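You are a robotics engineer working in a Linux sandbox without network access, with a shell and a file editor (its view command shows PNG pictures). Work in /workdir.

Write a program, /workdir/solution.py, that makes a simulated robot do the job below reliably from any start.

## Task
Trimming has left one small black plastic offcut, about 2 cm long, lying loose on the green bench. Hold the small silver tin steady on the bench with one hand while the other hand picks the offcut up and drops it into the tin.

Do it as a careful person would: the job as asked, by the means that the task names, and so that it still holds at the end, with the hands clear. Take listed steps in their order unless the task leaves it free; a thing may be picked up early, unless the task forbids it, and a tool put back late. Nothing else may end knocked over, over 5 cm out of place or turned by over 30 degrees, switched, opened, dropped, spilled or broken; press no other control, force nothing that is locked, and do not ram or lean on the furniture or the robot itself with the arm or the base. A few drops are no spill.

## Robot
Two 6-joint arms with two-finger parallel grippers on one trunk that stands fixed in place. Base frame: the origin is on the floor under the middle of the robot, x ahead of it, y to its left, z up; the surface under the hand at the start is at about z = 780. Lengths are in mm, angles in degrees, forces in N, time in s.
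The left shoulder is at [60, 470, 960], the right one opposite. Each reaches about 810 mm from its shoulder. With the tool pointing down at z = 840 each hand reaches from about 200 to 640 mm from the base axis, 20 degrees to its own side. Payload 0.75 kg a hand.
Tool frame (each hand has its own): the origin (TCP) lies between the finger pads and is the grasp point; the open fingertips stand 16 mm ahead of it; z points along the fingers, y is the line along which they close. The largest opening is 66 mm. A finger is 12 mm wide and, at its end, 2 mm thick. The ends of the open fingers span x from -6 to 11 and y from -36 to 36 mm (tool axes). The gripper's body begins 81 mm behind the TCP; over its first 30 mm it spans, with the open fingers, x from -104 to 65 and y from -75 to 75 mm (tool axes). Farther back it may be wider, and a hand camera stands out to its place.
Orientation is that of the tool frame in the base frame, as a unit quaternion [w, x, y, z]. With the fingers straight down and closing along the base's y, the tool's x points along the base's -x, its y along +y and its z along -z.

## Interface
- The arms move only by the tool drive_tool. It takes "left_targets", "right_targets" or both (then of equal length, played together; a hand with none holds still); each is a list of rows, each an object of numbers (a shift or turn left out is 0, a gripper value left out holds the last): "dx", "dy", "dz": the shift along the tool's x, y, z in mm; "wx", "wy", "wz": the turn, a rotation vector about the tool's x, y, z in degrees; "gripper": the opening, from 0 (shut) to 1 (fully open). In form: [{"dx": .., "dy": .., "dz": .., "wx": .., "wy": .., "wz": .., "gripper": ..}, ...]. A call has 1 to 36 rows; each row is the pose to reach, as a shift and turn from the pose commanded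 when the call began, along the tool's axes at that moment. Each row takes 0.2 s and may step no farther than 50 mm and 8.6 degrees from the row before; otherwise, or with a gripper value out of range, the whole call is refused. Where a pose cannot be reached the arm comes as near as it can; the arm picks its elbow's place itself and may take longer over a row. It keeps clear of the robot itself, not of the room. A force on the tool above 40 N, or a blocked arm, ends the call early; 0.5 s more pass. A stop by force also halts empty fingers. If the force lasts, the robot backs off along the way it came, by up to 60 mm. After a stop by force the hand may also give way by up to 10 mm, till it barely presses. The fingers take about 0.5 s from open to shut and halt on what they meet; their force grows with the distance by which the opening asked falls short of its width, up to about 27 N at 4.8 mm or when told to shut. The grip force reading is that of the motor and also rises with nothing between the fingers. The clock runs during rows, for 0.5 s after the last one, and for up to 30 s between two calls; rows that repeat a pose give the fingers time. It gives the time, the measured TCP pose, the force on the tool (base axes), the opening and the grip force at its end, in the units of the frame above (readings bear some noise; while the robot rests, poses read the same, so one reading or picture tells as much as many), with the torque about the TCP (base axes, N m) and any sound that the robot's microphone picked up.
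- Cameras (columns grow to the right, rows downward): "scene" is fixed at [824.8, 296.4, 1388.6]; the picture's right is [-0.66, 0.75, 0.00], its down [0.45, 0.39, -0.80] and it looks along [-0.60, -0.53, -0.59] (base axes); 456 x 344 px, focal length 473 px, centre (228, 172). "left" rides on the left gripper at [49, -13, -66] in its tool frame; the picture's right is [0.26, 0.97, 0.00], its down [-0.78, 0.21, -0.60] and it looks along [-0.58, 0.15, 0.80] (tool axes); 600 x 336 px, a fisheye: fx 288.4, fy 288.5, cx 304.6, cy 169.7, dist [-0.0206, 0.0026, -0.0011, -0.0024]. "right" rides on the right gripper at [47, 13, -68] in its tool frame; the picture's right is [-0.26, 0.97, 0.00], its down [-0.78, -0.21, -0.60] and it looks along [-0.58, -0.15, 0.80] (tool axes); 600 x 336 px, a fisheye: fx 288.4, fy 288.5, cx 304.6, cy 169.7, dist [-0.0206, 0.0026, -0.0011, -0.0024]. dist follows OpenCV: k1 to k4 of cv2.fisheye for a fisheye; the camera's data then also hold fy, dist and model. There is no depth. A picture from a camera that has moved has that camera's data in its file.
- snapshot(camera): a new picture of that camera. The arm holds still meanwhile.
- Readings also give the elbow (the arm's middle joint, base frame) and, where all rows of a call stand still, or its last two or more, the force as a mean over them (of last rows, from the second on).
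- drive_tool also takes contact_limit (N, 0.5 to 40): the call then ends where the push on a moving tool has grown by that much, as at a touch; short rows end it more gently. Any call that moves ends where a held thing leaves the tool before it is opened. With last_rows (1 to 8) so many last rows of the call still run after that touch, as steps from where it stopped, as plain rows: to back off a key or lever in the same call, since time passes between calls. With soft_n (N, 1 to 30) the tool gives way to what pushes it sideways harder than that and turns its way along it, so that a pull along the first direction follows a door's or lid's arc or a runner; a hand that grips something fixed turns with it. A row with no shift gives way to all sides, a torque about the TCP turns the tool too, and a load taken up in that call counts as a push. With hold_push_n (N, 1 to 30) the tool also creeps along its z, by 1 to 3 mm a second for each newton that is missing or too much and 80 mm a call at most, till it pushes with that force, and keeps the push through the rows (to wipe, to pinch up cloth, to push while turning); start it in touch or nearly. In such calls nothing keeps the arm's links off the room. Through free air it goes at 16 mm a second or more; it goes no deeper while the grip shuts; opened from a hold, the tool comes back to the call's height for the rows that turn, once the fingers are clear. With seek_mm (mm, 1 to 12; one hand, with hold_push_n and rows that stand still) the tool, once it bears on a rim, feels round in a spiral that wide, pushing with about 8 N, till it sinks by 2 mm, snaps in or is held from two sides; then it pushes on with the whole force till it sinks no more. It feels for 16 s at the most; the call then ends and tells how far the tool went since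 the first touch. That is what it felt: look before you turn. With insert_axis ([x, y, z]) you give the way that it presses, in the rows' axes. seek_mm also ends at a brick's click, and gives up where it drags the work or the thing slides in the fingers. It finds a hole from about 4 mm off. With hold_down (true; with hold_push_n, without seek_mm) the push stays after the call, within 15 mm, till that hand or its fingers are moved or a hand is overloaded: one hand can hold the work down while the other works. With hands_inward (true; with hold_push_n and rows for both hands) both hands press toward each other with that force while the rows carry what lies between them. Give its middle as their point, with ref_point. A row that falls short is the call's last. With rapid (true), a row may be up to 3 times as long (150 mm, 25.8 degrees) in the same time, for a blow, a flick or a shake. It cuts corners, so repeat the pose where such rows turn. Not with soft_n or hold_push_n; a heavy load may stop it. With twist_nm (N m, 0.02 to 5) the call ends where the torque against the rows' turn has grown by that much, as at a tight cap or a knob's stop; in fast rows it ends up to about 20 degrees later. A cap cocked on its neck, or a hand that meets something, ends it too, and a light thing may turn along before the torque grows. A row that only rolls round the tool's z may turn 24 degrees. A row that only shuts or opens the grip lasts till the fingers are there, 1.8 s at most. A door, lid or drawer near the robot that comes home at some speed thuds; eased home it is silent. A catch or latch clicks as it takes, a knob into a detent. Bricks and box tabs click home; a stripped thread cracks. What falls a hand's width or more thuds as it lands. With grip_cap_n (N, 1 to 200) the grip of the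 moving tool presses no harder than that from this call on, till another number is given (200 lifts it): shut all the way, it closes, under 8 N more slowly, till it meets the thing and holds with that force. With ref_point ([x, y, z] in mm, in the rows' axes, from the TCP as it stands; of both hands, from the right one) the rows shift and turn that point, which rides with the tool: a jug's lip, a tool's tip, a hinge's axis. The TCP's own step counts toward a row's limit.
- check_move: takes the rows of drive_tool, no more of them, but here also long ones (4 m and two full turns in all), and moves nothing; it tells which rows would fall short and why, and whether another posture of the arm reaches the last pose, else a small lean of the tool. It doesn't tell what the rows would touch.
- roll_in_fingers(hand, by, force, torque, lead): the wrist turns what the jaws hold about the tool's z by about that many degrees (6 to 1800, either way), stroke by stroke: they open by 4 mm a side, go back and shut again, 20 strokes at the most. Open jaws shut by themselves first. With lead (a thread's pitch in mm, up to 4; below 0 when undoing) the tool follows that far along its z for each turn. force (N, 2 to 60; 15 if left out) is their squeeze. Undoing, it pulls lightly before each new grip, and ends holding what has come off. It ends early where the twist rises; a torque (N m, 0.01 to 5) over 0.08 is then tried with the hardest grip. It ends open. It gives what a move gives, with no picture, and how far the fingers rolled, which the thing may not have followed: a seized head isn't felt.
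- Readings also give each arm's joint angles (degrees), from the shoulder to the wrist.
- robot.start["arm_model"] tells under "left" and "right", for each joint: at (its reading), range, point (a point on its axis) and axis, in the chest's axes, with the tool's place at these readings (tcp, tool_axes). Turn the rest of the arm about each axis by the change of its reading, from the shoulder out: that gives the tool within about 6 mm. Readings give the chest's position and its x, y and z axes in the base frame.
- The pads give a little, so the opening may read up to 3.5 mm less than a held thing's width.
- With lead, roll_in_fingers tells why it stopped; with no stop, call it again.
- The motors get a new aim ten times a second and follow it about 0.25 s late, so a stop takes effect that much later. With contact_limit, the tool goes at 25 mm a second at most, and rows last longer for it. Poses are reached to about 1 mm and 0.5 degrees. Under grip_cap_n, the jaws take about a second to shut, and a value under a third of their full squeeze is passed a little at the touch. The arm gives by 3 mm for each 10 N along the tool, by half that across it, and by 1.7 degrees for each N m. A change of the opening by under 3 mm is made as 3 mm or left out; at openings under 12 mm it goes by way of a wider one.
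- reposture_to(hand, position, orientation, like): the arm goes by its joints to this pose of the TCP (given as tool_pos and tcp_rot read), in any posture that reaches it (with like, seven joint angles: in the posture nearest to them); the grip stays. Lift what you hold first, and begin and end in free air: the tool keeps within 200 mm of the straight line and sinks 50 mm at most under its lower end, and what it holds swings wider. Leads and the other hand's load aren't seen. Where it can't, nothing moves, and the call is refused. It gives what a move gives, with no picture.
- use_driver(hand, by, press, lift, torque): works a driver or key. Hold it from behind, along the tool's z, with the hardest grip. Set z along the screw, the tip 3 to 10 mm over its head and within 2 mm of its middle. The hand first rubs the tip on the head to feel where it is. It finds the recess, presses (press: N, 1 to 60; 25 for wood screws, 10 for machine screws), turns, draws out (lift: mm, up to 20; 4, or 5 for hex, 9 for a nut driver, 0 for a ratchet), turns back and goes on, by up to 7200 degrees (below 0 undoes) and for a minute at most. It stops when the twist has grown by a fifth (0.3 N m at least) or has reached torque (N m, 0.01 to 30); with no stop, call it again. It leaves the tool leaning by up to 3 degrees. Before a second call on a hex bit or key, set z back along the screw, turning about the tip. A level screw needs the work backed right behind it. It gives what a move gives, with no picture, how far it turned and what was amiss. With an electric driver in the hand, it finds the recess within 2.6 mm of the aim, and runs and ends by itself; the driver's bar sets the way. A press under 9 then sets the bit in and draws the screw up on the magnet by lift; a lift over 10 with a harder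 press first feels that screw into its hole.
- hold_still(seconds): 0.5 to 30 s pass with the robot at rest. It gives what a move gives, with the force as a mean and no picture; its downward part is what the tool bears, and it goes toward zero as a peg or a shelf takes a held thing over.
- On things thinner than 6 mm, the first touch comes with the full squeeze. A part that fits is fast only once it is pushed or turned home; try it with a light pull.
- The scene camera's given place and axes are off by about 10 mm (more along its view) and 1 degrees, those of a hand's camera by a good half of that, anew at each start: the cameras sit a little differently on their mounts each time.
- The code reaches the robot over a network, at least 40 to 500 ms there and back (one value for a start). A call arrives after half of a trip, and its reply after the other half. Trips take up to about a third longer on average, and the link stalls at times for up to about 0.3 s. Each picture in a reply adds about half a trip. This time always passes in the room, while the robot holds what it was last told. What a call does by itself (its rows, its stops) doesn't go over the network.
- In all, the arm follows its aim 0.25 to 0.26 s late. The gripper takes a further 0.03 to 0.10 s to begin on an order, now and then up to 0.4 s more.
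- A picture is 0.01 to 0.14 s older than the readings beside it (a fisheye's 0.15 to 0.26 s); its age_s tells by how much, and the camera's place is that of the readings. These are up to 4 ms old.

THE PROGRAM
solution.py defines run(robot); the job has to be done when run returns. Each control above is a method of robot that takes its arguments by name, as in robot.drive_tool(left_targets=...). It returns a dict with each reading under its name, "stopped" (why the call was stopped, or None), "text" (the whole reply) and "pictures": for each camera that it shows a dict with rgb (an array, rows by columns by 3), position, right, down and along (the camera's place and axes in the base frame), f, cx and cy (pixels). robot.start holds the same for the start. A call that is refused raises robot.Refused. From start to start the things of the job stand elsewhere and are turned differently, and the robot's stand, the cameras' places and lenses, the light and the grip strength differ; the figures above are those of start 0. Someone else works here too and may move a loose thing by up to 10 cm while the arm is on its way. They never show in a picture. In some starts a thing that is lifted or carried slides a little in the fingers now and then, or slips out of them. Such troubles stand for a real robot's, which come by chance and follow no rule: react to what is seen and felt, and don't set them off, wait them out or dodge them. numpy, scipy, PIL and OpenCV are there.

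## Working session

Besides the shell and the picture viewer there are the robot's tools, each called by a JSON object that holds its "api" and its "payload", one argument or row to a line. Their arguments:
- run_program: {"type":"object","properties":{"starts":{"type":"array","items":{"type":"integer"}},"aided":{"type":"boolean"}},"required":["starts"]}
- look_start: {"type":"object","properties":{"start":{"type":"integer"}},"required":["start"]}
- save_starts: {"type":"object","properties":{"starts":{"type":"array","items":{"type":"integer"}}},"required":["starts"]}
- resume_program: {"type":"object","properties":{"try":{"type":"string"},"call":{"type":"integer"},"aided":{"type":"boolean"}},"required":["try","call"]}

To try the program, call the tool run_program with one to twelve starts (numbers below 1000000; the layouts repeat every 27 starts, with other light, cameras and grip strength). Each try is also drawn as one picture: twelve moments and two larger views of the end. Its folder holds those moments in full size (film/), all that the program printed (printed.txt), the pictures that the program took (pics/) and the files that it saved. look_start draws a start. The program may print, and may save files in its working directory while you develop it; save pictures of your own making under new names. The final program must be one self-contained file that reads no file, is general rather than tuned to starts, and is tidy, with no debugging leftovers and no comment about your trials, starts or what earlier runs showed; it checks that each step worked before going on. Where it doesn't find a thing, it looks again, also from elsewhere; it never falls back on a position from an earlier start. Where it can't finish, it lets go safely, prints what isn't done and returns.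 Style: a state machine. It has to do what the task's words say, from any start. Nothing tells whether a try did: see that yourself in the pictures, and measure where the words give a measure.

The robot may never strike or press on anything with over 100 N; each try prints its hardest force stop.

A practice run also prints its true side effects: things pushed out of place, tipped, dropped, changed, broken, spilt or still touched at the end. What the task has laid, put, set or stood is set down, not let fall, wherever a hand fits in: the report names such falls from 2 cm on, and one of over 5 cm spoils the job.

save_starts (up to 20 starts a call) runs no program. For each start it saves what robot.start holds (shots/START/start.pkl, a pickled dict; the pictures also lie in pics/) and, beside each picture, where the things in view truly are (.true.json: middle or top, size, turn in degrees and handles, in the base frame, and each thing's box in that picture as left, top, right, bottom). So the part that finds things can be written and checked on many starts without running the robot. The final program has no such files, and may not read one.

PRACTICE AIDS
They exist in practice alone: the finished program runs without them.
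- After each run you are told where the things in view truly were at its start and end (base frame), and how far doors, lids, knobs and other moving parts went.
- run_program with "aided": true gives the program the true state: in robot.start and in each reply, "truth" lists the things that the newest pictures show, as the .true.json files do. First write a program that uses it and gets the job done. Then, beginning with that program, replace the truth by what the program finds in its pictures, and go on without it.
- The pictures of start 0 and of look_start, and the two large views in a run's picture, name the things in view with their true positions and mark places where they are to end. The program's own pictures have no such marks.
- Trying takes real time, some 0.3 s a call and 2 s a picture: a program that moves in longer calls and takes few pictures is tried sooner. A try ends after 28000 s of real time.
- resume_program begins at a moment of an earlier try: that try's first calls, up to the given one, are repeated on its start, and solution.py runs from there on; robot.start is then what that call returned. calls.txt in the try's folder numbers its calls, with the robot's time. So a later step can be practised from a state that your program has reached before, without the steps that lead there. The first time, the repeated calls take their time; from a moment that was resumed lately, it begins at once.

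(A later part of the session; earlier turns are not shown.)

```bash
cd /workdir && cat src/3_arm.py src/4_rig.py
```

```text
# ---------------------------------------------------------------- the arms

# Balls (x, y, z, radius; tool frame) that cover one finger, from its inner face on, and the hand.
FINGER_BALLS = np.array([[3.5, 1.5, 12, 4.5], [3, 4, 2, 7.5], [2, 7.5, -12, 11.5],
                         [2, 15, -33, 18], [2, 20, -60, 22]])
HAND_BALLS = np.array([[x, side * y, -98, 24] for side in (-1, 1)
                       for x, y in ((-14, 56), (14, 56), (-18, 20), (18, 20))]
                      + [[-80, 0, -105, 32], [-45, 0, -110, 24], [50, -12, -76, 20], [50, 12, -76, 20],
                         [0, 0, -135, 34], [0, 0, -170, 40], [0, 0, -200, 40]])
FINGERS, BODY = np.s_[:2 * len(FINGER_BALLS)], np.s_[2 * len(FINGER_BALLS):]


class Arm:
    """One arm's geometry, its measured errors and its state.

    Its joints here are: azimuth, upper arm's rise, elbow, forearm roll, wrist pitch, tool roll.
    """

    LOWEST = np.array([-120.0, 13.0, -150.0, -100.0, 15.0, -160.0])
    HIGHEST = np.array([120.0, 150.0, -22.0, 100.0, 118.0, 160.0])
    WRIST_TO_TOOL = turn("y", 90.0)

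    def __init__(self, name, start):
        self.name, self.side = name, 1 if name == "left" else -1
        model = start["arm_model"][name]
        points = np.array(model["point"] + [model["tcp"]]) + start["chest position"]
        self.shoulder = points[1]
        self.upper, self.fore, self.hand = np.linalg.norm(np.diff(points[[1, 3, 5, 7]], axis=0), axis=1)
        self.errors = np.zeros(9)  # six joint zeros, and a turn of the camera about the fingertips
        self.read(start)
        self.aim = self.reading
        # How far friction leaves each joint from its aim when it turns down, and up.
        self.lag = np.array([[0.14, 0.6, 0.55, 0.1, 0.25, 0.1], [-0.14, -1.5, -0.25, -0.1, -0.25, -0.1]])
        tool, camera = self.forward(self.reading), camera_pose(start["pictures"][name])
        self.given_mount = Pose(tool.axes.T @ (camera.p - tool.p), tool.axes.T @ camera.axes)
        self.mount, self.mount_fit = self.given_mount, 0.0
        self.finger_pictures = [start["pictures"][name]] if self.wide_open else []
        self.rest = Pose(np.array([250.0, 330.0 * self.side, 1020.0]), facing(-30.0 * self.side))

    def read(self, reply):
        w, x, y, z = reply[self.name + "_tcp_rot"]
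        axes = Rotation.from_quat([x, y, z, w]).as_matrix()
        self.reading = self.inverse(Pose(np.array(reply[self.name + "_tool_pos"]), axes))
        self.opening = reply[self.name + "_width"]

    @property
    def wide_open(self):
        return self.opening > FULL_OPENING - 1

    @property
    def parked(self):
        return np.linalg.norm(self.pose.p - self.rest.p) < 60

    @property
    def joints(self):
        return self.reading + self.errors[:6]

    @property
    def pose(self):
        return self.forward(self.joints)

    def elbow(self, joints):
        return self.shoulder + self.upper * (turn("z", joints[0]) @ turn("y", -joints[1]))[:, 0]

    def forward(self, joints):
        forearm = turn("z", joints[0]) @ turn("y", -joints[1] - joints[2])
        axes = forearm @ turn("x", joints[3]) @ turn("y", joints[4]) @ turn("x", joints[5]) @ self.WRIST_TO_TOOL
        return Pose(self.elbow(joints) + self.fore * forearm[:, 0] + self.hand * axes[:, 2], axes)

    def inverse(self, pose):
        wrist = pose.p - self.hand * pose.axes[:, 2] - self.shoulder
        out, distance = np.hypot(*wrist[:2]), np.linalg.norm(wrist)
        bend = (self.upper ** 2 + distance ** 2 - self.fore ** 2) / (2 * self.upper * distance)
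        upper = np.arctan2(wrist[2], out) + np.arccos(np.clip(bend, -1, 1))
        fore = np.arctan2(wrist[2] - self.upper * np.sin(upper), out - self.upper * np.cos(upper))
        azimuth, upper, fore = np.degrees([np.arctan2(wrist[1], wrist[0]), upper, fore])
        m = (turn("z", azimuth) @ turn("y", -fore)).T @ pose.axes @ self.WRIST_TO_TOOL.T
        hand = np.arctan2([m[1, 0], np.hypot(m[1, 0], m[2, 0]), m[0, 1]], [-m[2, 0], m[0, 0], m[0, 2]])
        return np.r_[azimuth, upper, fore - upper, np.degrees(hand)]

    def reaches(self, *poses):
        joints = np.array([self.inverse(pose) for pose in poses])
        return bool(((joints > self.LOWEST) & (joints < self.HIGHEST)).all())

    def strain(self, pose):
        """A cost for poses near the joints' limits or with the forearm rolled far."""
        joints = self.inverse(pose)
        slack = np.minimum(joints - self.LOWEST, self.HIGHEST - joints)
        return np.maximum(12 - slack, 0).sum() + 0.08 * abs(joints[3]) + 0.03 * abs(joints[5])

    def bearing(self, xy):
        return np.degrees(np.arctan2(xy[1] - self.shoulder[1], xy[0] - self.shoulder[0]))

    def camera(self, reading, errors):
        tool, twist = self.forward(reading + errors[:6]), spin(errors[6:])
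        return Pose(tool.p + tool.axes @ (TIP + twist @ (self.mount.p - TIP)), tool.axes @ twist @ self.mount.axes)

    def learn_mount(self, picture):
        if self.wide_open and self.mount_fit < 0.9:
            self.finger_pictures.append(picture)
            mount, fit = fit_mount(self.finger_pictures, self.given_mount, FULL_OPENING)
            if fit > self.mount_fit:
                self.mount, self.mount_fit = mount, fit

    def balls(self, pose, opening):
        """Balls that cover the fingers, the hand and the forearm at a pose."""
        finger = FINGER_BALLS + [0, opening / 2, 0, 0]
        balls = np.vstack([finger, finger * [1, -1, 1, 1], HAND_BALLS])
        balls[:, :3] = pose.p + balls[:, :3] @ pose.axes.T
        forearm = np.linspace(self.elbow(self.inverse(pose)), pose.p - self.hand * pose.axes[:, 2], 7)[:-1]
        return np.vstack([balls, np.c_[forearm, np.full(len(forearm), 36.0)]])

    def aims_along(self, path):
        """Aims that lead each joint by its lag, and the way that each joint turns last."""
        aims, aim, expected, way = [], self.aim, self.reading, np.zeros(6)
        for joints in np.asarray(path) - self.errors[:6]:
            turns = np.abs(joints - expected) > 0.04
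            way = np.where(turns, np.sign(joints - expected), way)
            expected = np.where(turns, joints, expected)
            new = np.where(turns, joints - np.where(way > 0, self.lag[1], self.lag[0]), aim)
            aims += self.steps(aim, new, 42.0, 7.5)
            aim = new
        return aims, way

    def learn_lag(self, way):
        surprise = self.reading - self.aim - np.where(way > 0, self.lag[1], self.lag[0])
        for row, sign in enumerate((-1, 1)):
            share = np.where(way == sign, 0.75, 0.15) * (way != 0)
            self.lag[row] += share * np.clip(surprise, -1.5, 1.5)

    def steps(self, start, end, length, angle):
        """Joint values from start (left out) to end, in tool steps within a length and an angle."""
        poses = [self.forward(joints) for joints in np.linspace(start, end, 7)]
        longest = max(max(np.linalg.norm(b.p - a.p) / length, np.linalg.norm(spin_between(a.axes, b.axes)) / angle)
                      for a, b in zip(poses, poses[1:]))
        return list(np.linspace(start, end, max(int(np.ceil(6 * longest)), 1) + 1)[1:])


def calibrate(arms, sightings):
    """Solve for the arms' errors from sightings of a tin that lies flat and has stayed in place.

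    Returns the tin, or None, with the errors left as they were, if the sightings do not agree.
    """
    guess = sightings[0].guess
    spread = np.array([1.5, 1.0, 1.2, 3.0, 2.0, 3.0, 0.4, 0.4, 0.4])
    over_tin = with_tip_at(at_height(guess.xy, RIM_Z), facing(0.0))

    def misfits(x):
        tin, parts = Thing(x[:2], x[2], 1.0), []
        for arm, errors in zip(arms, x[3:].reshape(len(arms), -1)):
            joints = arm.inverse(over_tin)
            slip = tip_of(arm.forward(joints + errors[:6])) - tip_of(arm.forward(joints))
            parts += [errors / spread, slip / [3.0, 6.0, 4.0]]
            parts += [wall_misfits(each, arm.camera(each.view.reading, errors), tin) * each.weights
                      for each in sightings if each.view.arm is arm]
        return np.concatenate(parts)

    start = np.r_[guess.xy, guess.yaw, np.concatenate([arm.errors for arm in arms])]
    fit = least_squares(misfits, start, method="lm", ftol=1e-4)
    if np.abs(fit.fun).max() > 3.3:
        return None
    for arm, errors in zip(arms, fit.x[3:].reshape(len(arms), -1)):
        arm.errors = errors
    return Thing(fit.x[:2], fit.x[2], 1.0)


# ---------------------------------------------------------------- moving

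def room_gaps(balls):
    """How far balls stay from the things on the bench, the robot's stand and the tall things."""
    x, _, z, radius = balls.T
    stand = np.hypot(np.maximum(x - STAND_X, 0), np.maximum(z - STAND_Z, 0))
    return (np.array([z - CLUTTER_Z, stand, TALL_X - x]) - radius).min(1)


def ball_gaps(a, b):
    return cdist(a[:, :3], b[:, :3]) - a[:, 3:] - b[:, 3]


class Rig:
    """Moves the arms and takes the pictures."""

    ROWS_PER_CALL = 20
    WANTED_GAPS = np.array([10.0, 15.0, 0.0, 32.0])  # the room's three, and to the other arm

    def __init__(self, robot):
        self.robot = robot
        self.arms = [Arm(name, robot.start) for name in HANDS]

    def other(self, arm):
        return self.arms[1 - self.arms.index(arm)]

    def snap(self, arm=None):
        camera = arm.name if arm else "scene"
        return View(self.robot.snapshot(camera=camera)["pictures"][camera], arm)

    def drive(self, arm, aims, opening=None, **options):
        for first in range(0, len(aims), self.ROWS_PER_CALL):
            part, start, rows = aims[first:first + self.ROWS_PER_CALL], arm.forward(arm.aim), []
            for pose in map(arm.forward, part):
                change = np.r_[start.axes.T @ (pose.p - start.p), spin_between(start.axes, pose.axes)]
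                rows.append(dict(zip(("dx", "dy", "dz", "wx", "wy", "wz"), change.tolist())))
                if opening is not None:
                    rows[-1]["gripper"] = float(opening / FULL_OPENING)
            reply = self.robot.drive_tool(**{arm.name + "_targets": rows}, **options)
            arm.aim = part[-1]
            for each in self.arms:
                each.read(reply)
                if reply["stopped"]:  # a stop puts both arms' commanded poses where they are
                    each.aim = each.reading
            if reply["stopped"]:
                raise Trouble(reply["stopped"])
            if "approached as far as" in reply["text"]:
                arm.aim = arm.reading - arm.lag.mean(0)
                raise Trouble(f"the {arm.name} hand fell short")

    def open(self, arm, opening):
        self.drive(arm, [arm.aim] * 3, opening)

    def shut(self, arm, force):
        self.drive(arm, [arm.aim] * 6, 0.0, grip_cap_n=force)

    def follow(self, arm, path, opening=None, learn=False):
        aims, way = arm.aims_along(path)
        self.drive(arm, aims + aims[-1:], opening)
        if learn:
            arm.learn_lag(way)

    def line(self, arm, goal, step=20.0, learn=True):
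        """Go straight to a pose; returns by how much the fingertips miss it."""
        start = arm.pose
        shift, swing = goal.p - start.p, spin_between(start.axes, goal.axes)
        count = int(max(np.linalg.norm(shift) / step, np.linalg.norm(swing) / 6)) + 1
        self.follow(arm, [arm.inverse(Pose(start.p + share * shift, start.axes @ spin(share * swing)))
                          for share in np.arange(1, count + 1) / count], learn=learn)
        return tip_of(arm.pose) - tip_of(goal)

    def settle(self, arm, goal):
        """Go slowly to a pose and correct till the fingertips are there; their height matters less."""
        def miss():
            return np.linalg.norm((tip_of(arm.pose) - tip_of(goal)) * [1, 1, 0.4])

        for tolerance in (1.5, 2.0, 2.5, 3.0):
            if miss() < tolerance:
                return
            self.line(arm, goal, 8.0)
        if miss() > 4.5:
            raise Trouble(f"the {arm.name} hand does not get to its place")

    def touch_down(self, arm, goal):
        """Lower the fingertips till they are at the bench's height or stall on it."""
        height = np.inf
        for depth in (1.5, 3.5, 5.5):
            before, height = height, self.line(arm, shifted(goal, -depth * UP), 3.0, learn=False)[2] - depth
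            if height < 0 or before - height < 0.7:
                break
        if height > 3.7:
            raise Trouble("the fingertips met something above the bench")

    def enter_tin(self, arm, goal):
        """Go down from just over the tin to a pose in it, feeling for the rim on the way."""
        if self.line(arm, at_tip_height(goal, max(RIM_Z - 7, tip_of(goal)[2])), 5.0, learn=False)[2] > 4.5:
            raise Trouble(f"the {arm.name} hand came down on the tin's rim")
        self.settle(arm, goal)

    def gaps(self, arm, pose):
        other = self.other(arm)
        balls = arm.balls(pose, arm.opening)
        return np.r_[room_gaps(balls), ball_gaps(balls, other.balls(other.pose, other.opening)).min()]

    def rise(self, arm):
        """Lift a hand straight out from among the things on the bench."""
        for _ in range(3):
            lack = self.WANTED_GAPS[0] - self.gaps(arm, arm.pose)[0]
            if lack > 3:
                self.line(arm, shifted(arm.pose, (lack + 5) * UP), 12.0)

    def route(self, arm, goal):
        """The joint values along a short way to a pose that keeps clear of everything."""
        need = np.min([self.WANTED_GAPS, self.gaps(arm, arm.pose), self.gaps(arm, goal)], 0)
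        other = backed_off(self.other(arm).pose, 100.0).p

        def ways_out(pose):
            away = at_height((backed_off(pose, 100.0).p - other)[:2], 0.0)
            away /= np.linalg.norm(away)
            shifts = [30 * UP, 90 * UP, -90 * pose.axes[:, 2], 40 * away, 90 * away + 20 * UP]
            return [[]] + [[via] for via in (shifted(pose, shift) for shift in shifts) if arm.reaches(via)]

        def cost(path):
            """Best is low and well over the bench, where a thing that slips is not lost."""
            x, _, z = np.array([tip_of(arm.forward(joints)) for joints in path]).T
            return len(path) + 0.3 * max(AREA_X[0] + 55 - x.min(), 0) + 0.05 * z.max()

        paths = []
        for leave, middle, arrive in product(ways_out(arm.pose), ([], [arm.rest]), ways_out(goal)):
            corners = [arm.joints] + [arm.inverse(pose) for pose in leave + middle + arrive + [goal]]
            paths.append([joints for a, b in zip(corners, corners[1:]) for joints in arm.steps(a, b, 35.0, 6.5)])
        lacks = []
        for path in sorted(paths, key=cost):
            lacks.append((max((need - self.gaps(arm, arm.forward(joints))).max() for joints in path), path))
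            if lacks[-1][0] < 3:
                break
        lack, path = min(lacks, key=lambda entry: entry[0])
        if lack > 8:
            raise Trouble(f"the {arm.name} hand has no clear way")
        return path

    def travel(self, arm, goal, opening=None):
        self.rise(arm)
        self.follow(arm, self.route(arm, goal), opening)
        if np.linalg.norm(arm.pose.p - goal.p) > 30:
            raise Trouble(f"the {arm.name} hand does not get to its place")

    def park(self, arm):
        if not arm.parked:
            self.travel(arm, arm.rest)

    def viewpoint(self, arm, target, distance, lean, roll=0.0):
        """A pose for a picture of a point, as near to the wished lean and roll as the arm allows."""
        ray = np.array([-np.sin(np.radians(22.0)), 0.0, np.cos(np.radians(22.0))])
        wishes = product(np.arange(lean, 61.0, 10.0), (0.0, -30.0, 30.0, -60.0, 60.0), (0.0, 60.0))
        for tilt, swing, farther in sorted(wishes, key=lambda wish: wish[0] + abs(wish[1]) / 2 + wish[2] / 3):
            axes = facing(arm.bearing(target) + swing, tilt, roll)
            pose = Pose(target - axes @ (arm.given_mount.p * [1, 0, 1] + (distance + farther) * ray), axes)
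            if arm.reaches(pose) and (self.gaps(arm, pose) > self.WANTED_GAPS + [25, 10, 0, 18]).all():
                return pose
        return None
```

```bash
cd /workdir && cat src/5_plan.py
```

```text
# ---------------------------------------------------------------- planning

HOLD_OPENING, DROP_OPENING = 30.0, 18.0
HOLD_HOVER, PICK_HOVER = 50.0, 65.0
OVER_RIM_Z, DROP_HOVER_Z = RIM_Z + 8.0, CLUTTER_Z + 22.0
SLIDE = 42.0

Option = namedtuple("Option", "grasp cost balls")
Plan = namedtuple("Plan", "cost holder picker hold pick drop")
Slide = namedtuple("Slide", "cost arm hold shift")


class Grasp(namedtuple("Grasp", "place z yaw lean opening cost")):
    """Where the fingertips go and how the hand stands, relative to a thing."""

    def pose(self, thing):
        tip = at_height(on_thing(thing, self.place), self.z)
        return with_tip_at(tip, facing(thing.yaw + self.yaw, self.lean))


def holds():
    """Pinches of the tin's walls, with the hand leaning along the wall."""
    for quarter, side, lean in product(range(4), (-1, 1), (-30, -20, -10, 0, 12, 24, 34, 42)):
        along, across = np.roll(TIN_HALF, quarter)
        back, front = along - 26 - 0.25 * max(lean, 0), along - 26 - 0.25 * max(-lean, 0)
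        for place in (-back, (front - back) / 2, front):
            local = turn("z", 90 * quarter)[:2, :2] @ [place, side * (across - 1.3)]
            cost = 0.25 * abs(lean) + 1.5 * max(lean - 26, 0) + 0.1 * abs(place)
            yield Grasp(local, RIM_Z - 17, 90 * quarter, lean, HOLD_OPENING, cost)


def picks():
    """Grasps of the offcut: best squarely across it, else askew or by its ends."""
    kinds = [(0, 20, 0), (15, 22, 8), (-15, 22, 8), (30, 25, 25), (-30, 25, 25), (90, 34, 40)]
    for end, (skew, opening, cost), lean in product((0, 180), kinds, (-20, -10, 0, 10, 20, 30)):
        z = BENCH_Z + TIP_HALF_WIDTH * np.sin(np.radians(abs(lean)))
        yield Grasp(np.zeros(2), z, end + skew, lean, opening, cost + 0.03 * lean ** 2)


def drops():
    """Places for letting go in the tin: best just over its floor, else at its rim."""
    places = product((-32.0, -16.0, 0.0, 16.0, 32.0), (-17.0, 0.0, 17.0))
    for place, yaw, lean in product(places, range(0, 360, 30), (-20, 0, 20, 34, 46, 56)):
        for z, cost in ((BENCH_Z + 18, 0), (RIM_Z - 4, 15), (OVER_RIM_Z, 30)):
            yield Grasp(np.array(place), z, yaw, lean, DROP_OPENING,
                        cost + 0.005 * lean ** 2 + 0.15 * np.linalg.norm(place))


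def cheapest(choices):
    return min((choice for choice in choices if choice and np.isfinite(choice.cost)),
               key=lambda choice: choice.cost, default=None)


def penalty(gap, wanted, least):
    return np.where(gap < least, np.inf, np.maximum(wanted - gap, 0))


def low_gap(balls, height, distances):
    """How far those balls that reach below a height stay from what a distance function marks."""
    over = np.maximum(balls[:, 2] - height, 0)
    low = over < balls[:, 3]
    return np.min(distances(balls[low, :2]) - np.sqrt(balls[low, 3] ** 2 - over[low] ** 2), initial=100.0)


class Planner:
    """Chooses the hold, the pick and the drop together, so that the hands keep apart."""

    def __init__(self, tin, offcut, clutter):
        self.tin, self.offcut, self.clutter = tin, offcut, clutter

    def option(self, arm, grasp, poses, tin_cost):
        if not arm.reaches(*poses):
            return None
        balls = np.vstack([arm.balls(pose, grasp.opening) for pose in poses])
        _, stand, tall = room_gaps(balls)
        cost = (grasp.cost + arm.strain(poses[0]) + tin_cost(balls) + penalty(stand, 20, 5) + penalty(tall, 0, -70)
                + 2 * penalty(low_gap(balls, CLUTTER_Z, self.clutter), 12, -16))
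        return Option(grasp, float(cost), balls) if np.isfinite(cost) else None

    def hold(self, arm, grasp):
        def tin_cost(balls):
            return penalty(low_gap(balls[BODY], RIM_Z + 4, lambda xy: outside_tin(self.tin, xy)), 10, 3)

        pose = grasp.pose(self.tin)
        return self.option(arm, grasp, [pose, shifted(pose, HOLD_HOVER * UP)], tin_cost)

    def pick(self, arm, grasp):
        def tin_cost(balls):
            return 2 * penalty(low_gap(balls, RIM_Z + 4, lambda xy: outside_tin(self.tin, xy)), 12, -3)

        pose = grasp.pose(self.offcut)
        return self.option(arm, grasp, [backed_off(pose, share * PICK_HOVER) for share in (0, 0.4, 1)], tin_cost)

    def drop(self, arm, grasp):
        def tin_cost(balls):
            walls = low_gap(balls, RIM_Z + 2, lambda xy: np.abs(outside_tin(self.tin, xy)))
            return 2 * penalty(walls, 12, 6)

        pose = grasp.pose(self.tin)
        return self.option(arm, grasp, [pose, at_tip_height(pose, DROP_HOVER_Z)], tin_cost)

    def plan(self, holder, picker, hold=None, pick=None):
        """The cheapest plan for these roles, keeping a hold or a pick that is already made."""
        def options(rate, arm, grasps):
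            return [option for option in (rate(arm, grasp) for grasp in grasps) if option]

        def costs(held, others):
            gaps = ball_gaps(held.balls, np.vstack([option.balls for option in others])).min(0)
            return [option.cost for option in others] + 1.5 * penalty(gaps.reshape(len(others), -1).min(1), 36, 12)

        if hold:
            holding = [Option(hold, 0.0, holder.balls(holder.pose, holder.opening))]
        else:
            holding = [option._replace(balls=holder.balls(option.grasp.pose(self.tin), 0.0))
                       for option in options(self.hold, holder, holds())]
        picking = [Option(pick, 0.0, picker.balls(picker.rest, 0.0))] if pick else options(self.pick, picker, picks())
        dropping = options(self.drop, picker, drops())
        if not (holding and picking and dropping):
            return None
        rolls = np.array([picker.inverse(option.grasp.pose(self.tin))[5] for option in dropping])
        plans = []
        for held in holding:
            pick_costs = costs(held, picking)
            pick = picking[pick_costs.argmin()].grasp
            drop_costs = costs(held, dropping) + 0.05 * np.abs(rolls - picker.inverse(pick.pose(self.offcut))[5])
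            plans.append(Plan(held.cost + pick_costs.min() + drop_costs.min(), holder, picker,
                              held.grasp, pick, dropping[drop_costs.argmin()].grasp))
        return cheapest(plans)

    def plan_roles(self, arms):
        return cheapest([self.plan(*arms), self.plan(*arms[::-1])])

    def slide(self, arms):
        """The best short slide of the tin over bare bench after which there is a plan."""
        footprint = on_thing(self.tin, grid((-60, 61), (-45, 46), 7.5).reshape(-1, 2))
        room = min(outside_tin(self.tin, self.offcut.xy), 20.0)
        slides = []
        for heading in range(0, 360, 45):
            shift = SLIDE * turn("z", heading)[:2, 0]
            there = Planner(self.tin._replace(xy=self.tin.xy + shift), self.offcut, self.clutter)
            if (self.clutter(footprint + shift).min() < 1 or (footprint + shift)[:, 0].min() < AREA_X[0] + 10
                    or min(outside_tin(self.tin, self.offcut.xy - share * shift) for share in (0.3, 0.6, 1)) < room):
                continue
            plan = there.plan_roles(arms)
            for arm, grasp in product(arms if plan else (), holds()):
                option = self.hold(arm, grasp)
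                if option and there.hold(arm, grasp):
                    slides.append(Slide(plan.cost + option.cost, arm, grasp, shift))
        return cheapest(slides)
```

```bash
cd /workdir && cat src/6_job.py src/8_inject.py src/9_debug.py
```

```text
# ---------------------------------------------------------------- the job

class Job:
    """The state machine. Each state does one step, checks it and returns the next state."""

    MOST_TROUBLES = 12
    HOLD_FORCE, PICK_FORCE = 15.0, 20.0
    # Distance, lean and roll of the looks at the tin that measure an arm; three good ones are enough.
    CALIBRATION_LOOKS = ((290.0, 0.0, 0.0), (220.0, 20.0, 70.0), (220.0, 20.0, -70.0),
                         (250.0, 10.0, 40.0), (250.0, 10.0, -40.0))

    def __init__(self, robot):
        self.rig = Rig(robot)
        self.arms = self.rig.arms
        self.views = []
        self.fresh = [View(robot.start["pictures"]["scene"])]  # the views since things last changed
        self.tin = self.offcut = self.plan = None
        self.calibrated = self.holding = self.carrying = self.lifted = self.hold_was_kept = False

    def run(self):
        state, troubles = self.find_tin, 0
        while state:
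            try:
                state = state()
            except (Trouble, self.rig.robot.Refused) as trouble:
                print(f"{state.__name__}: {trouble}")
                troubles += 1
                state = self.recover if troubles < self.MOST_TROUBLES else self.give_up

    # States

    def find_tin(self):
        for view in self.search(self.tin):
            guess = guess_tin(view)
            if guess.score > 0.8:
                self.tin = guess
                return self.measure_tin if self.calibrated else self.measure_arms
        raise Trouble("the tin was not found")

    def measure_arms(self):
        sightings = []
        for arm in self.arms:
            good = 0
            for look in self.CALIBRATION_LOOKS:
                sighting = self.sight(arm, *look) if good < 3 else None
                tin = sighting and calibrate(self.arms, sightings + [sighting])
                if tin:
                    self.tin, good = tin, good + 1
                    sightings.append(sighting)
            if good < 2:
                raise Trouble(f"the {arm.name} hand did not get two looks at the tin that agree")
        self.calibrated = True
        return self.find_offcut

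    def measure_tin(self):
        self.look_into_tin()
        return self.make_plan if self.carrying else self.find_offcut

    def find_offcut(self):
        rejected = []
        for _ in self.search(self.offcut):
            seen = [thing for view in self.fresh for thing in find_offcuts(view, self.tin) if thing.score > 0.35]
            seen.sort(key=lambda thing: -sum(other.score for other in seen if agree(thing, other, 35)))
            for thing in seen:
                if outside_tin(self.tin, thing.xy) < 0:
                    if self.lifted:
                        return self.check
                elif not any(agree(thing, other, 25) for other in rejected):
                    found = self.inspect(thing)
                    if found:
                        self.offcut = found
                        return self.make_plan
                    rejected.append(thing)
        raise Trouble("the offcut was not found")

    def make_plan(self):
        if self.holding or self.carrying:
            old = self.plan
            plan = self.planner().plan(old.holder, old.picker, self.holding and old.hold, self.carrying and old.pick)
        else:
            plan = self.planner().plan_roles(self.arms)
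        if plan:
            self.plan = plan
            return self.hold_tin if not self.holding else self.drop if self.carrying else self.pick
        if self.holding:
            self.let_go()
            return self.measure_tin
        return self.put_offcut_back if self.carrying else self.make_room

    def make_room(self):
        """Slide the tin a little, to where one hand can hold it while the other works."""
        slide = self.planner().slide(self.arms)
        if slide is None:
            raise Trouble("the hands have no room to hold the tin and reach the offcut")
        self.pinch_tin(slide.arm, slide.hold)
        self.rig.line(slide.arm, shifted(slide.arm.pose, at_height(slide.shift, 0.0)), 4.0)
        self.tin = self.tin._replace(xy=self.tin.xy + slide.shift)
        self.let_go()
        return self.measure_tin

    def hold_tin(self):
        arm = self.plan.holder
        self.pinch_tin(arm, self.plan.hold)
        self.rig.line(arm, shifted(arm.pose, -3 * UP), learn=False)
        self.holding, self.hold_was_kept = True, False
        return self.drop if self.carrying else self.pick

    def pick(self):
        rig, arm, grasp, planned = self.rig, self.plan.picker, self.plan.pick, self.offcut
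        rig.travel(arm, backed_off(grasp.pose(planned), PICK_HOVER), grasp.opening)
        seen = self.offcut_near(self.snap(arm), planned)
        if seen is None:
            raise Trouble("the offcut is no longer where it was")
        self.offcut = aligned(seen, planned)
        if not agree(seen, planned, 10, 15):
            return self.make_plan
        goal = grasp.pose(self.offcut)
        rig.line(arm, backed_off(goal, PICK_HOVER / 2), 10.0)
        rig.settle(arm, shifted(goal, 10 * UP))
        rig.touch_down(arm, goal)
        rig.shut(arm, self.PICK_FORCE)
        if not self.grips_offcut():
            raise Trouble("the fingers missed the offcut")
        self.carrying = self.lifted = True
        rig.line(arm, backed_off(goal, PICK_HOVER), 10.0)
        return self.drop

    def drop(self):
        rig, arm, grasp = self.rig, self.plan.picker, self.plan.drop
        goal = grasp.pose(self.tin)
        self.check_grips()
        rig.travel(arm, at_tip_height(goal, DROP_HOVER_Z))
        self.check_grips()
        rig.settle(arm, at_tip_height(goal, OVER_RIM_Z))
        if grasp.z < RIM_Z:
            rig.enter_tin(arm, goal)
        self.check_grips()
        rig.open(arm, max(grasp.opening, arm.opening + 8))
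        self.carrying = False
        rig.park(arm)
        return self.check

    def check(self):
        """Let go of the tin and see that the offcut lies in it."""
        self.let_go()
        for roll in (0.0, 70.0, -70.0):
            seen = find_offcuts(self.look_into_tin(roll), self.tin)
            if any(thing.score > 0.4 and outside_tin(self.tin, thing.xy) < -2 for thing in seen):
                return self.finish
        raise Trouble("the offcut is not in the tin")

    def finish(self):
        self.clear_hands()
        print("Done: the offcut is in the tin.")

    def recover(self):
        """Get the hands out of harm's way. A good hold on the tin outlasts one trouble."""
        self.fresh = []
        self.carrying = self.carrying and self.grips_offcut()
        if self.holding and self.grips_wall(self.plan.holder) and not self.hold_was_kept:
            self.hold_was_kept = True
            self.withdraw(self.plan.picker)
            return self.make_plan if self.carrying else self.find_offcut
        self.let_go()
        return self.find_tin

    def put_offcut_back(self):
        """Set the offcut, if it is in the fingers, down where it was taken."""
        if self.carrying:
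            rig, arm, goal = self.rig, self.plan.picker, self.plan.pick.pose(self.offcut)
            rig.travel(arm, backed_off(goal, PICK_HOVER))
            rig.settle(arm, shifted(goal, 3 * UP))
            rig.open(arm, self.plan.pick.opening)
            self.carrying = False
        self.let_go()
        return self.find_offcut

    def give_up(self):
        for step in (self.put_offcut_back, self.let_go, self.clear_hands):
            try:
                step()
            except (Trouble, self.rig.robot.Refused) as trouble:
                print(f"{step.__name__}: {trouble}")
        print("Not done: the offcut has not been seen in the tin.")

    # Looking and planning

    def free_arms(self, xy):
        """The arms with empty hands, the handiest for a place first."""
        free = [arm for arm in self.arms if not (self.holding and arm is self.plan.holder)
                and not (self.carrying and arm is self.plan.picker)]
        return sorted(free, key=lambda arm: np.linalg.norm(arm.shoulder[:2] - xy) + 120 * arm.parked)

    def snap(self, arm=None):
        view = self.rig.snap(arm)
        self.fresh.append(view)
        if arm:
            self.views.append(view)
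            arm.learn_mount(view.picture)
        return view

    def look(self, arm, target, distance, lean=0.0, roll=0.0):
        """A picture of a point from this hand, or None where it can't get there."""
        other = self.rig.other(arm)
        if not (self.holding and other is self.plan.holder):
            self.rig.park(other)
        pose = self.rig.viewpoint(arm, target, distance, lean, roll)
        if pose is None:
            return None
        self.rig.travel(arm, pose, FULL_OPENING)
        return self.snap(arm)

    def search(self, last_seen):
        """Views to look for a thing in: those at hand, then new ones from farther and farther afield."""
        if self.fresh:
            yield self.fresh[-1]
        places = [last_seen.xy] if last_seen else []
        for xy in places + [None] + list(product((310.0, 520.0), (0.0, -270.0, 270.0))):
            if xy is None:
                yield self.snap()
                continue
            for arm in self.free_arms(xy):
                view = self.look(arm, at_height(xy, BENCH_Z), 340.0)
                if view:
                    yield view
                    break

    def sight(self, arm, distance, lean, roll):
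        """A sighting of the tin from this hand, which aims anew if the tin is off to one side."""
        for _ in range(2):
            view = self.look(arm, at_height(self.tin.xy, RIM_Z), distance, lean, roll)
            if view is None:
                return None
            guess = aligned(guess_tin(view, self.tin.xy), self.tin)
            sighting = sight_tin(view, guess, 13.0, 3) if guess.score > 0.75 else None
            if sighting or guess.score < 0.5 or agree(guess, self.tin, 15):
                return sighting
            self.tin = guess
        return None

    def look_into_tin(self, roll=0.0):
        """Measure the tin's place from above; returns the view."""
        for arm in self.free_arms(self.tin.xy):
            sighting = self.sight(arm, 240.0, -20.0, roll)
            seen = sighting and locate_tin(sighting)
            if seen:
                self.tin = seen
                return sighting.view
        raise Trouble("the tin is not where it was seen")

    def offcut_near(self, view, expected):
        near = [thing for thing in find_offcuts(view, self.tin)
                if agree(thing, expected, 130) and outside_tin(self.tin, thing.xy) > 0]
        return near[0] if near and near[0].score > 0.5 else None

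    def inspect(self, thing):
        """The offcut as a close look shows it, if that is what the thing is."""
        for arm in self.free_arms(thing.xy):
            view = self.look(arm, at_height(thing.xy, OFFCUT_Z), 210.0)
            if view:
                return self.offcut_near(view, thing)
        return None

    def planner(self):
        return Planner(self.tin, self.offcut, clutter_distances(self.views[-12:], self.tin, self.offcut))

    # Gripping

    def pinch_tin(self, arm, grasp):
        rig = self.rig
        rig.park(rig.other(arm))
        rig.travel(arm, shifted(grasp.pose(self.tin), HOLD_HOVER * UP), FULL_OPENING)
        sighting = sight_tin(self.snap(arm), self.tin, 8.0, 2)
        seen = sighting and locate_tin(sighting)
        if not (seen and agree(seen, self.tin, 10, 6)):
            raise Trouble("the tin is no longer where it was")
        self.tin, goal = seen, grasp.pose(seen)
        rig.open(arm, grasp.opening)
        rig.settle(arm, at_tip_height(goal, OVER_RIM_Z))
        if not tin_is_there(rig.snap(arm), self.tin):
            raise Trouble("the tin is no longer under the fingers")
        rig.enter_tin(arm, goal)
        rig.shut(arm, self.HOLD_FORCE)
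        if not self.grips_wall(arm):
            raise Trouble("the fingers did not take the tin's wall")

    @staticmethod
    def grips_wall(arm):
        return 0.8 < arm.opening < 5.0

    def grips_offcut(self):
        return 1.5 < self.plan.picker.opening < self.plan.pick.opening - 8

    def check_grips(self):
        if not self.grips_offcut():
            raise Trouble("the offcut slipped out of the fingers")
        if not self.grips_wall(self.plan.holder):
            raise Trouble("the hold on the tin was lost")

    def withdraw(self, arm):
        """Open a hand, unless it carries the offcut, and lift it clear."""
        if arm.opening < DROP_OPENING - 2 and not (self.carrying and arm is self.plan.picker):
            self.rig.open(arm, DROP_OPENING)
        self.rig.rise(arm)

    def let_go(self):
        self.holding, self.fresh = False, []
        for arm in self.arms:
            self.withdraw(arm)

    def clear_hands(self):
        for arm in self.arms:
            self.rig.park(arm)


def run(robot):
    Job(robot).run()


# ======== fault injection (practice only): no plan the first time, so the tin is slid
def _inject():
    roles = Planner.plan_roles
    st = dict(n=0)
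    def plan_roles(self, arms):
        st['n'] += 1
        return None if st['n'] == 1 else roles(self, arms)
    Planner.plan_roles = plan_roles
_inject()


# ======== development harness (not part of the final file)
import pickle, time as _time
np.set_printoptions(precision=1, suppress=True, linewidth=220)
LOG = []
TRUTH = {}
def _wrap(cls, name, after):
    f = getattr(cls, name)
    def g(self, *a, **k):
        r = f(self, *a, **k)
        after(self, r, *a, **k)
        return r
    g.__name__ = name
    setattr(cls, name, g)
def _state(name):
    f = getattr(Job, name)
    def g(self):
        print('==', name, 't', TRUTH.get('t'), 'call', TRUTH.get('n'))
        return f(self)
    g.__name__ = name
    setattr(Job, name, g)
for _n in 'find_tin measure_arms measure_tin find_offcut make_plan make_room put_offcut_back hold_tin pick drop check finish recover give_up'.split(): _state(_n)
def _tr(n):
    t = TRUTH.get(n)
    return '' if t is None else f"truth {t['centre']} {t['yaw']}"
_wrap(Rig, 'line', lambda s, r, arm, goal, *a, **k: print(f'   line {arm.name[0]} tip', tip_of(goal), 'miss', r, 'rot', spin_between(goal.axes, arm.pose.axes), 'F', TRUTH[arm.name + '_force'], 'lag', arm.lag[:, 1:3].ravel()))
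_wrap(Rig, 'travel', lambda s, r, arm, goal, *a, **k: print(f'   travel {arm.name[0]}', goal.p, 'miss', arm.pose.p - goal.p, 'q', arm.joints.round(), 'gaps', s.gaps(arm, arm.pose).round()))
_wrap(Rig, 'shut', lambda s, r, arm, *a: print(f'   shut {arm.name[0]} width', arm.opening, 'tip', tip_of(arm.pose), 'F', TRUTH[arm.name + '_force']))
_wrap(Rig, 'snap', lambda s, r, arm=None: LOG.append((TRUTH['n'], r.picture, arm and arm.name, r.reading, arm and arm.errors, arm and tuple(arm.mount))))
def _fn(name, after):
    f = globals()[name]
    def g(*a):
        r = f(*a); after(r, *a); return r
    globals()[name] = g
def _tin(r, s): print('   sighting', TRUTH['n'], bool(r), 'guess %.2f' % s.guess.score, 'walls', len(s.rays) // 2, (r or s.guess).xy, '%.1f' % (r or s.guess).yaw, 'misfit 0', _tr('offcut tin'), s.view.arm.errors, 'mount %.2f' % s.view.arm.mount_fit)
_fn('calibrate', lambda r, arms, ss: _tin(r, ss[-1]))
_fn('locate_tin', _tin)
_fn('sight_tin', lambda r, v, g, *a: r or print('   no walls', TRUTH['n'], g, _tr('offcut tin')))
_fn('tin_is_there', lambda r, *a: print('   there', TRUTH['n'], r, _tr('offcut tin')))
_wrap(Job, 'offcut_near', lambda s, r, *a: print('   offcut', TRUTH['n'], r and (r.xy, round(r.yaw), round(r.score, 2)), _tr('plastic offcut')))
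_wrap(Planner, 'plan', lambda s, r, h, *a: print('   plan', h.name, r and (round(r.cost), r.hold[:4], r.pick[2:4], r.drop[:4])))
_wrap(Job, 'check_grips', lambda s, r: print('   grips', [a.opening for a in s.arms], _tr('offcut tin'), _tr('plastic offcut')))
DRIVES = []
_drive = Rig.drive
def drive(self, arm, aims, *a, **k):
    before = (arm.name, arm.aim, arm.reading, np.array(aims))
    try: _drive(self, arm, aims, *a, **k)
    finally: DRIVES.append(before + (arm.reading, TRUTH['n'], np.array(tip_of(arm.pose))))
Rig.drive = drive
class _Spy:
    def __init__(s, robot):
        s._r = robot; s.start = robot.start; s.Refused = robot.Refused; TRUTH['n'] = 0; s._see(robot.start)
    def _see(s, r):
        for t in r.get('truth') or []: TRUTH[t['name']] = t
        for k in ('t', 'left_force', 'right_force'):
            if k in r: TRUTH[k] = r[k]
        for l in r.get('text', '').split('\n'):
            if r is not s.start and any(w in l for w in ('short', 'sound', 'hear', 'thud', 'clear', 'slid', 'left the')): print('   !!', l[:250])
    def __getattr__(s, n):
        def f(**k):
            r = getattr(s._r, n)(**k); TRUTH['n'] += 1; s._see(r); return r
        return f
def run(robot):
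    import io, contextlib, re
    job = Job(_Spy(robot)); out = io.StringIO()
    try:
        with contextlib.redirect_stdout(out): job.run()
    finally:
        open('full.txt', 'w').write(out.getvalue())
        for l in out.getvalue().split('\n'):
            if re.match(r'[a-z_]+: |Done|Not|   !!|   shut', l): print(l[:200])
        print('end t', TRUTH.get('t'), 'calls', TRUTH['n'], 'cpu %.0f' % _time.process_time())
        pickle.dump(dict(start=robot.start, log=LOG, drives=DRIVES, tin=job.tin and tuple(job.tin), offcut=job.offcut and tuple(job.offcut)), open('log.pkl', 'wb'))
```

{"api": "run_program", "payload": {
  "starts": [4,20,7,13],
  "aided": true
}}

```text
start 4: the program ran to its end; ended at 224 s after 116 calls; force stops 0; side effects: offcut tin was pushed out of place; picture: runs/015_start4/film.png
truly, at the start (base frame, mm): offcut tin middle [415.0, 181.0, 797.0], turned 33.0 degrees; plastic offcut middle [524.0, 124.0, 783.0], turned -179.0 degrees; plastic frame middle [605.0, -193.0, 798.0], turned -94.0 degrees; black nipper handle middle [606.0, 296.0, 785.0], turned to 20.0 degrees (shut 0.0, open 20.0); sprue nippers middle [613.0, 254.0, 785.0], turned 6.0 degrees
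truly, at the end (base frame, mm): offcut tin middle [481.0, 192.0, 797.0], turned 35.0 degrees; plastic offcut middle [524.0, 124.0, 783.0], turned -179.0 degrees; black nipper handle middle [606.0, 296.0, 785.0], turned to 20.0 degrees (shut 0.0, open 20.0); sprue nippers middle [613.0, 254.0, 785.0], turned 6.0 degrees
truly, parts that move: black nipper handle turns from 0 (shut) to 20 (open) degrees: 20 at the start, 20 to 20 on the way, 20 at the end; gauge switch slides from 0 (shut) to 18 (open) mm: 0 at the start, 0 to 0 on the way, 0 at the end
   shut l width 2.3 tip [384.9 159.6 797.1] F [1.6, -1.3, 4.0]
hold_tin: the tin is no longer under the fingers
make_room: the hands have no room to hold the tin and reach the offcut
make_room: the hands have no room to hold the tin and reach the offcut
make_room: the hands have no room to hold the tin and reach the offcut
make_room: the hands have no room to hold the tin and reach the offcut
make_room: the hands have no room to hold the tin and reach the offcut
make_room: the hands have no room to hold the tin and reach the offcut
make_room: the hands have no room to hold the tin and reach the offcut
make_room: the hands have no room to hold the tin and reach the offcut
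make_room: the hands have no room to hold the tin and reach the offcut
make_room: the hands have no room to hold the tin and reach the offcut
make_room: the hands have no room to hold the tin and reach the offcut
Not done: the offcut has not been seen in the tin.
end t 224.4 calls 116 cpu 72

start 20: the program ran to its end; ended at 147 s after 69 calls; force stops 0; side effects: none; picture: runs/015_start20/film.png
truly, at the start (base frame, mm): offcut tin middle [532.0, 148.0, 797.0], turned 26.0 degrees; plastic offcut middle [336.0, 47.0, 783.0], turned 157.0 degrees; plastic frame middle [605.0, -193.0, 798.0], turned -94.0 degrees; sprue nippers middle [613.0, 260.0, 785.0], turned 6.0 degrees
truly, at the end (base frame, mm): offcut tin middle [505.0, 122.0, 797.0], turned 27.0 degrees; plastic offcut middle [517.0, 110.0, 787.0], turned 58.0 degrees; black nipper handle middle [606.0, 302.0, 785.0], turned to 20.0 degrees (shut 0.0, open 20.0); sprue nippers middle [613.0, 260.0, 785.0], turned 6.0 degrees; plastic frame middle [605.0, -193.0, 798.0], turned -94.0 degrees
truly, parts that move: black nipper handle turns from 0 (shut) to 20 (open) degrees: 20 at the start, 20 to 20 on the way, 20 at the end
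   shut l width 2.2 tip [490.7 127.2 796.2] F [1.7, -1.5, 3.3]
   shut l width 2.2 tip [527.7 164.7 795.1] F [-6.9, 3.6, 3.4]
   shut r width 4.1 tip [333.8  45.2 779.6] F [-13.5, -25.0, 5.5]
Done: the offcut is in the tin.
end t 146.7 calls 69 cpu 16

start 7: the program ran to its end; ended at 142 s after 56 calls; force stops 0; side effects: none; picture: runs/015_start7/film.png
truly, at the start (base frame, mm): offcut tin middle [317.0, -49.0, 797.0], turned 153.0 degrees; plastic offcut middle [491.0, -324.0, 783.0], turned -84.0 degrees; sprue nippers middle [563.0, -7.0, 785.0], turned 6.0 degrees; black nipper handle middle [556.0, 35.0, 785.0], turned to 20.0 degrees (shut 0.0, open 20.0); plastic frame middle [555.0, -193.0, 798.0], turned -94.0 degrees
truly, at the end (base frame, mm): offcut tin middle [276.0, -132.0, 797.0], turned 153.0 degrees; plastic offcut middle [277.0, -156.0, 787.0], turned -57.0 degrees; plastic frame middle [555.0, -193.0, 798.0], turned -94.0 degrees; top drawer middle [376.0, -525.0, 650.0], slid to 0.0 (shut 0.0, open 380.0)
truly, parts that move: black nipper handle turns from 0 (shut) to 20 (open) degrees: 20 at the start, 20 to 20 on the way, 20 at the end; top drawer slides from 0 (shut) to 380 (open) mm: 0 at the start, 0 to 0 on the way, 0 at the end; count key slides from 0 (shut) to 5 (open) mm: -0 at the start, -0 to -0 on the way, -0 at the end; gauge switch slides from 0 (shut) to 18 (open) mm: 0 at the start, 0 to 0 on the way, 0 at the end; kitchen scale tare button slides from 0 (shut) to 2 (open) mm: -0 at the start, -0 to -0 on the way, -0 at the end
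make_room: the tin is no longer where it was
   shut l width 2.5 tip [244.6 -93.2 794.1] F [-4.0, 7.6, 5.1]
   shut r width 4.2 tip [ 487.1 -329.2  778.4] F [3.7, 0.8, 8.6]
Done: the offcut is in the tin.
end t 141.9 calls 56 cpu 37

start 13: the program ran to its end; ended at 118 s after 54 calls; force stops 0; side effects: none; picture: runs/015_start13/film.png
truly, at the start (base frame, mm): offcut tin middle [310.0, 24.0, 797.0], turned -180.0 degrees; plastic offcut middle [388.0, -39.0, 783.0], turned 145.0 degrees; black nipper handle middle [465.0, 143.0, 785.0], turned to 20.0 degrees (shut 0.0, open 20.0); sprue nippers middle [472.0, 101.0, 785.0], turned 6.0 degrees; plastic frame middle [605.0, -193.0, 798.0], turned -94.0 degrees
truly, at the end (base frame, mm): offcut tin middle [296.0, 112.0, 797.0], turned -179.0 degrees; plastic offcut middle [281.0, 99.0, 787.0], turned -153.0 degrees; black nipper handle middle [465.0, 143.0, 785.0], turned to 20.0 degrees (shut 0.0, open 20.0); sprue nippers middle [472.0, 101.0, 785.0], turned 6.0 degrees
truly, parts that move: black nipper handle turns from 0 (shut) to 20 (open) degrees: 20 at the start, 20 to 20 on the way, 20 at the end
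make_room: the tin is no longer where it was
   shut l width 2.3 tip [305.7 172.6 796.9] F [8.4, -8.2, 6.4]
   shut r width 4.1 tip [387.9 -35.9 779.7] F [6.8, 7.1, 10.5]
Done: the offcut is in the tin.
end t 117.5 calls 54 cpu 26
```

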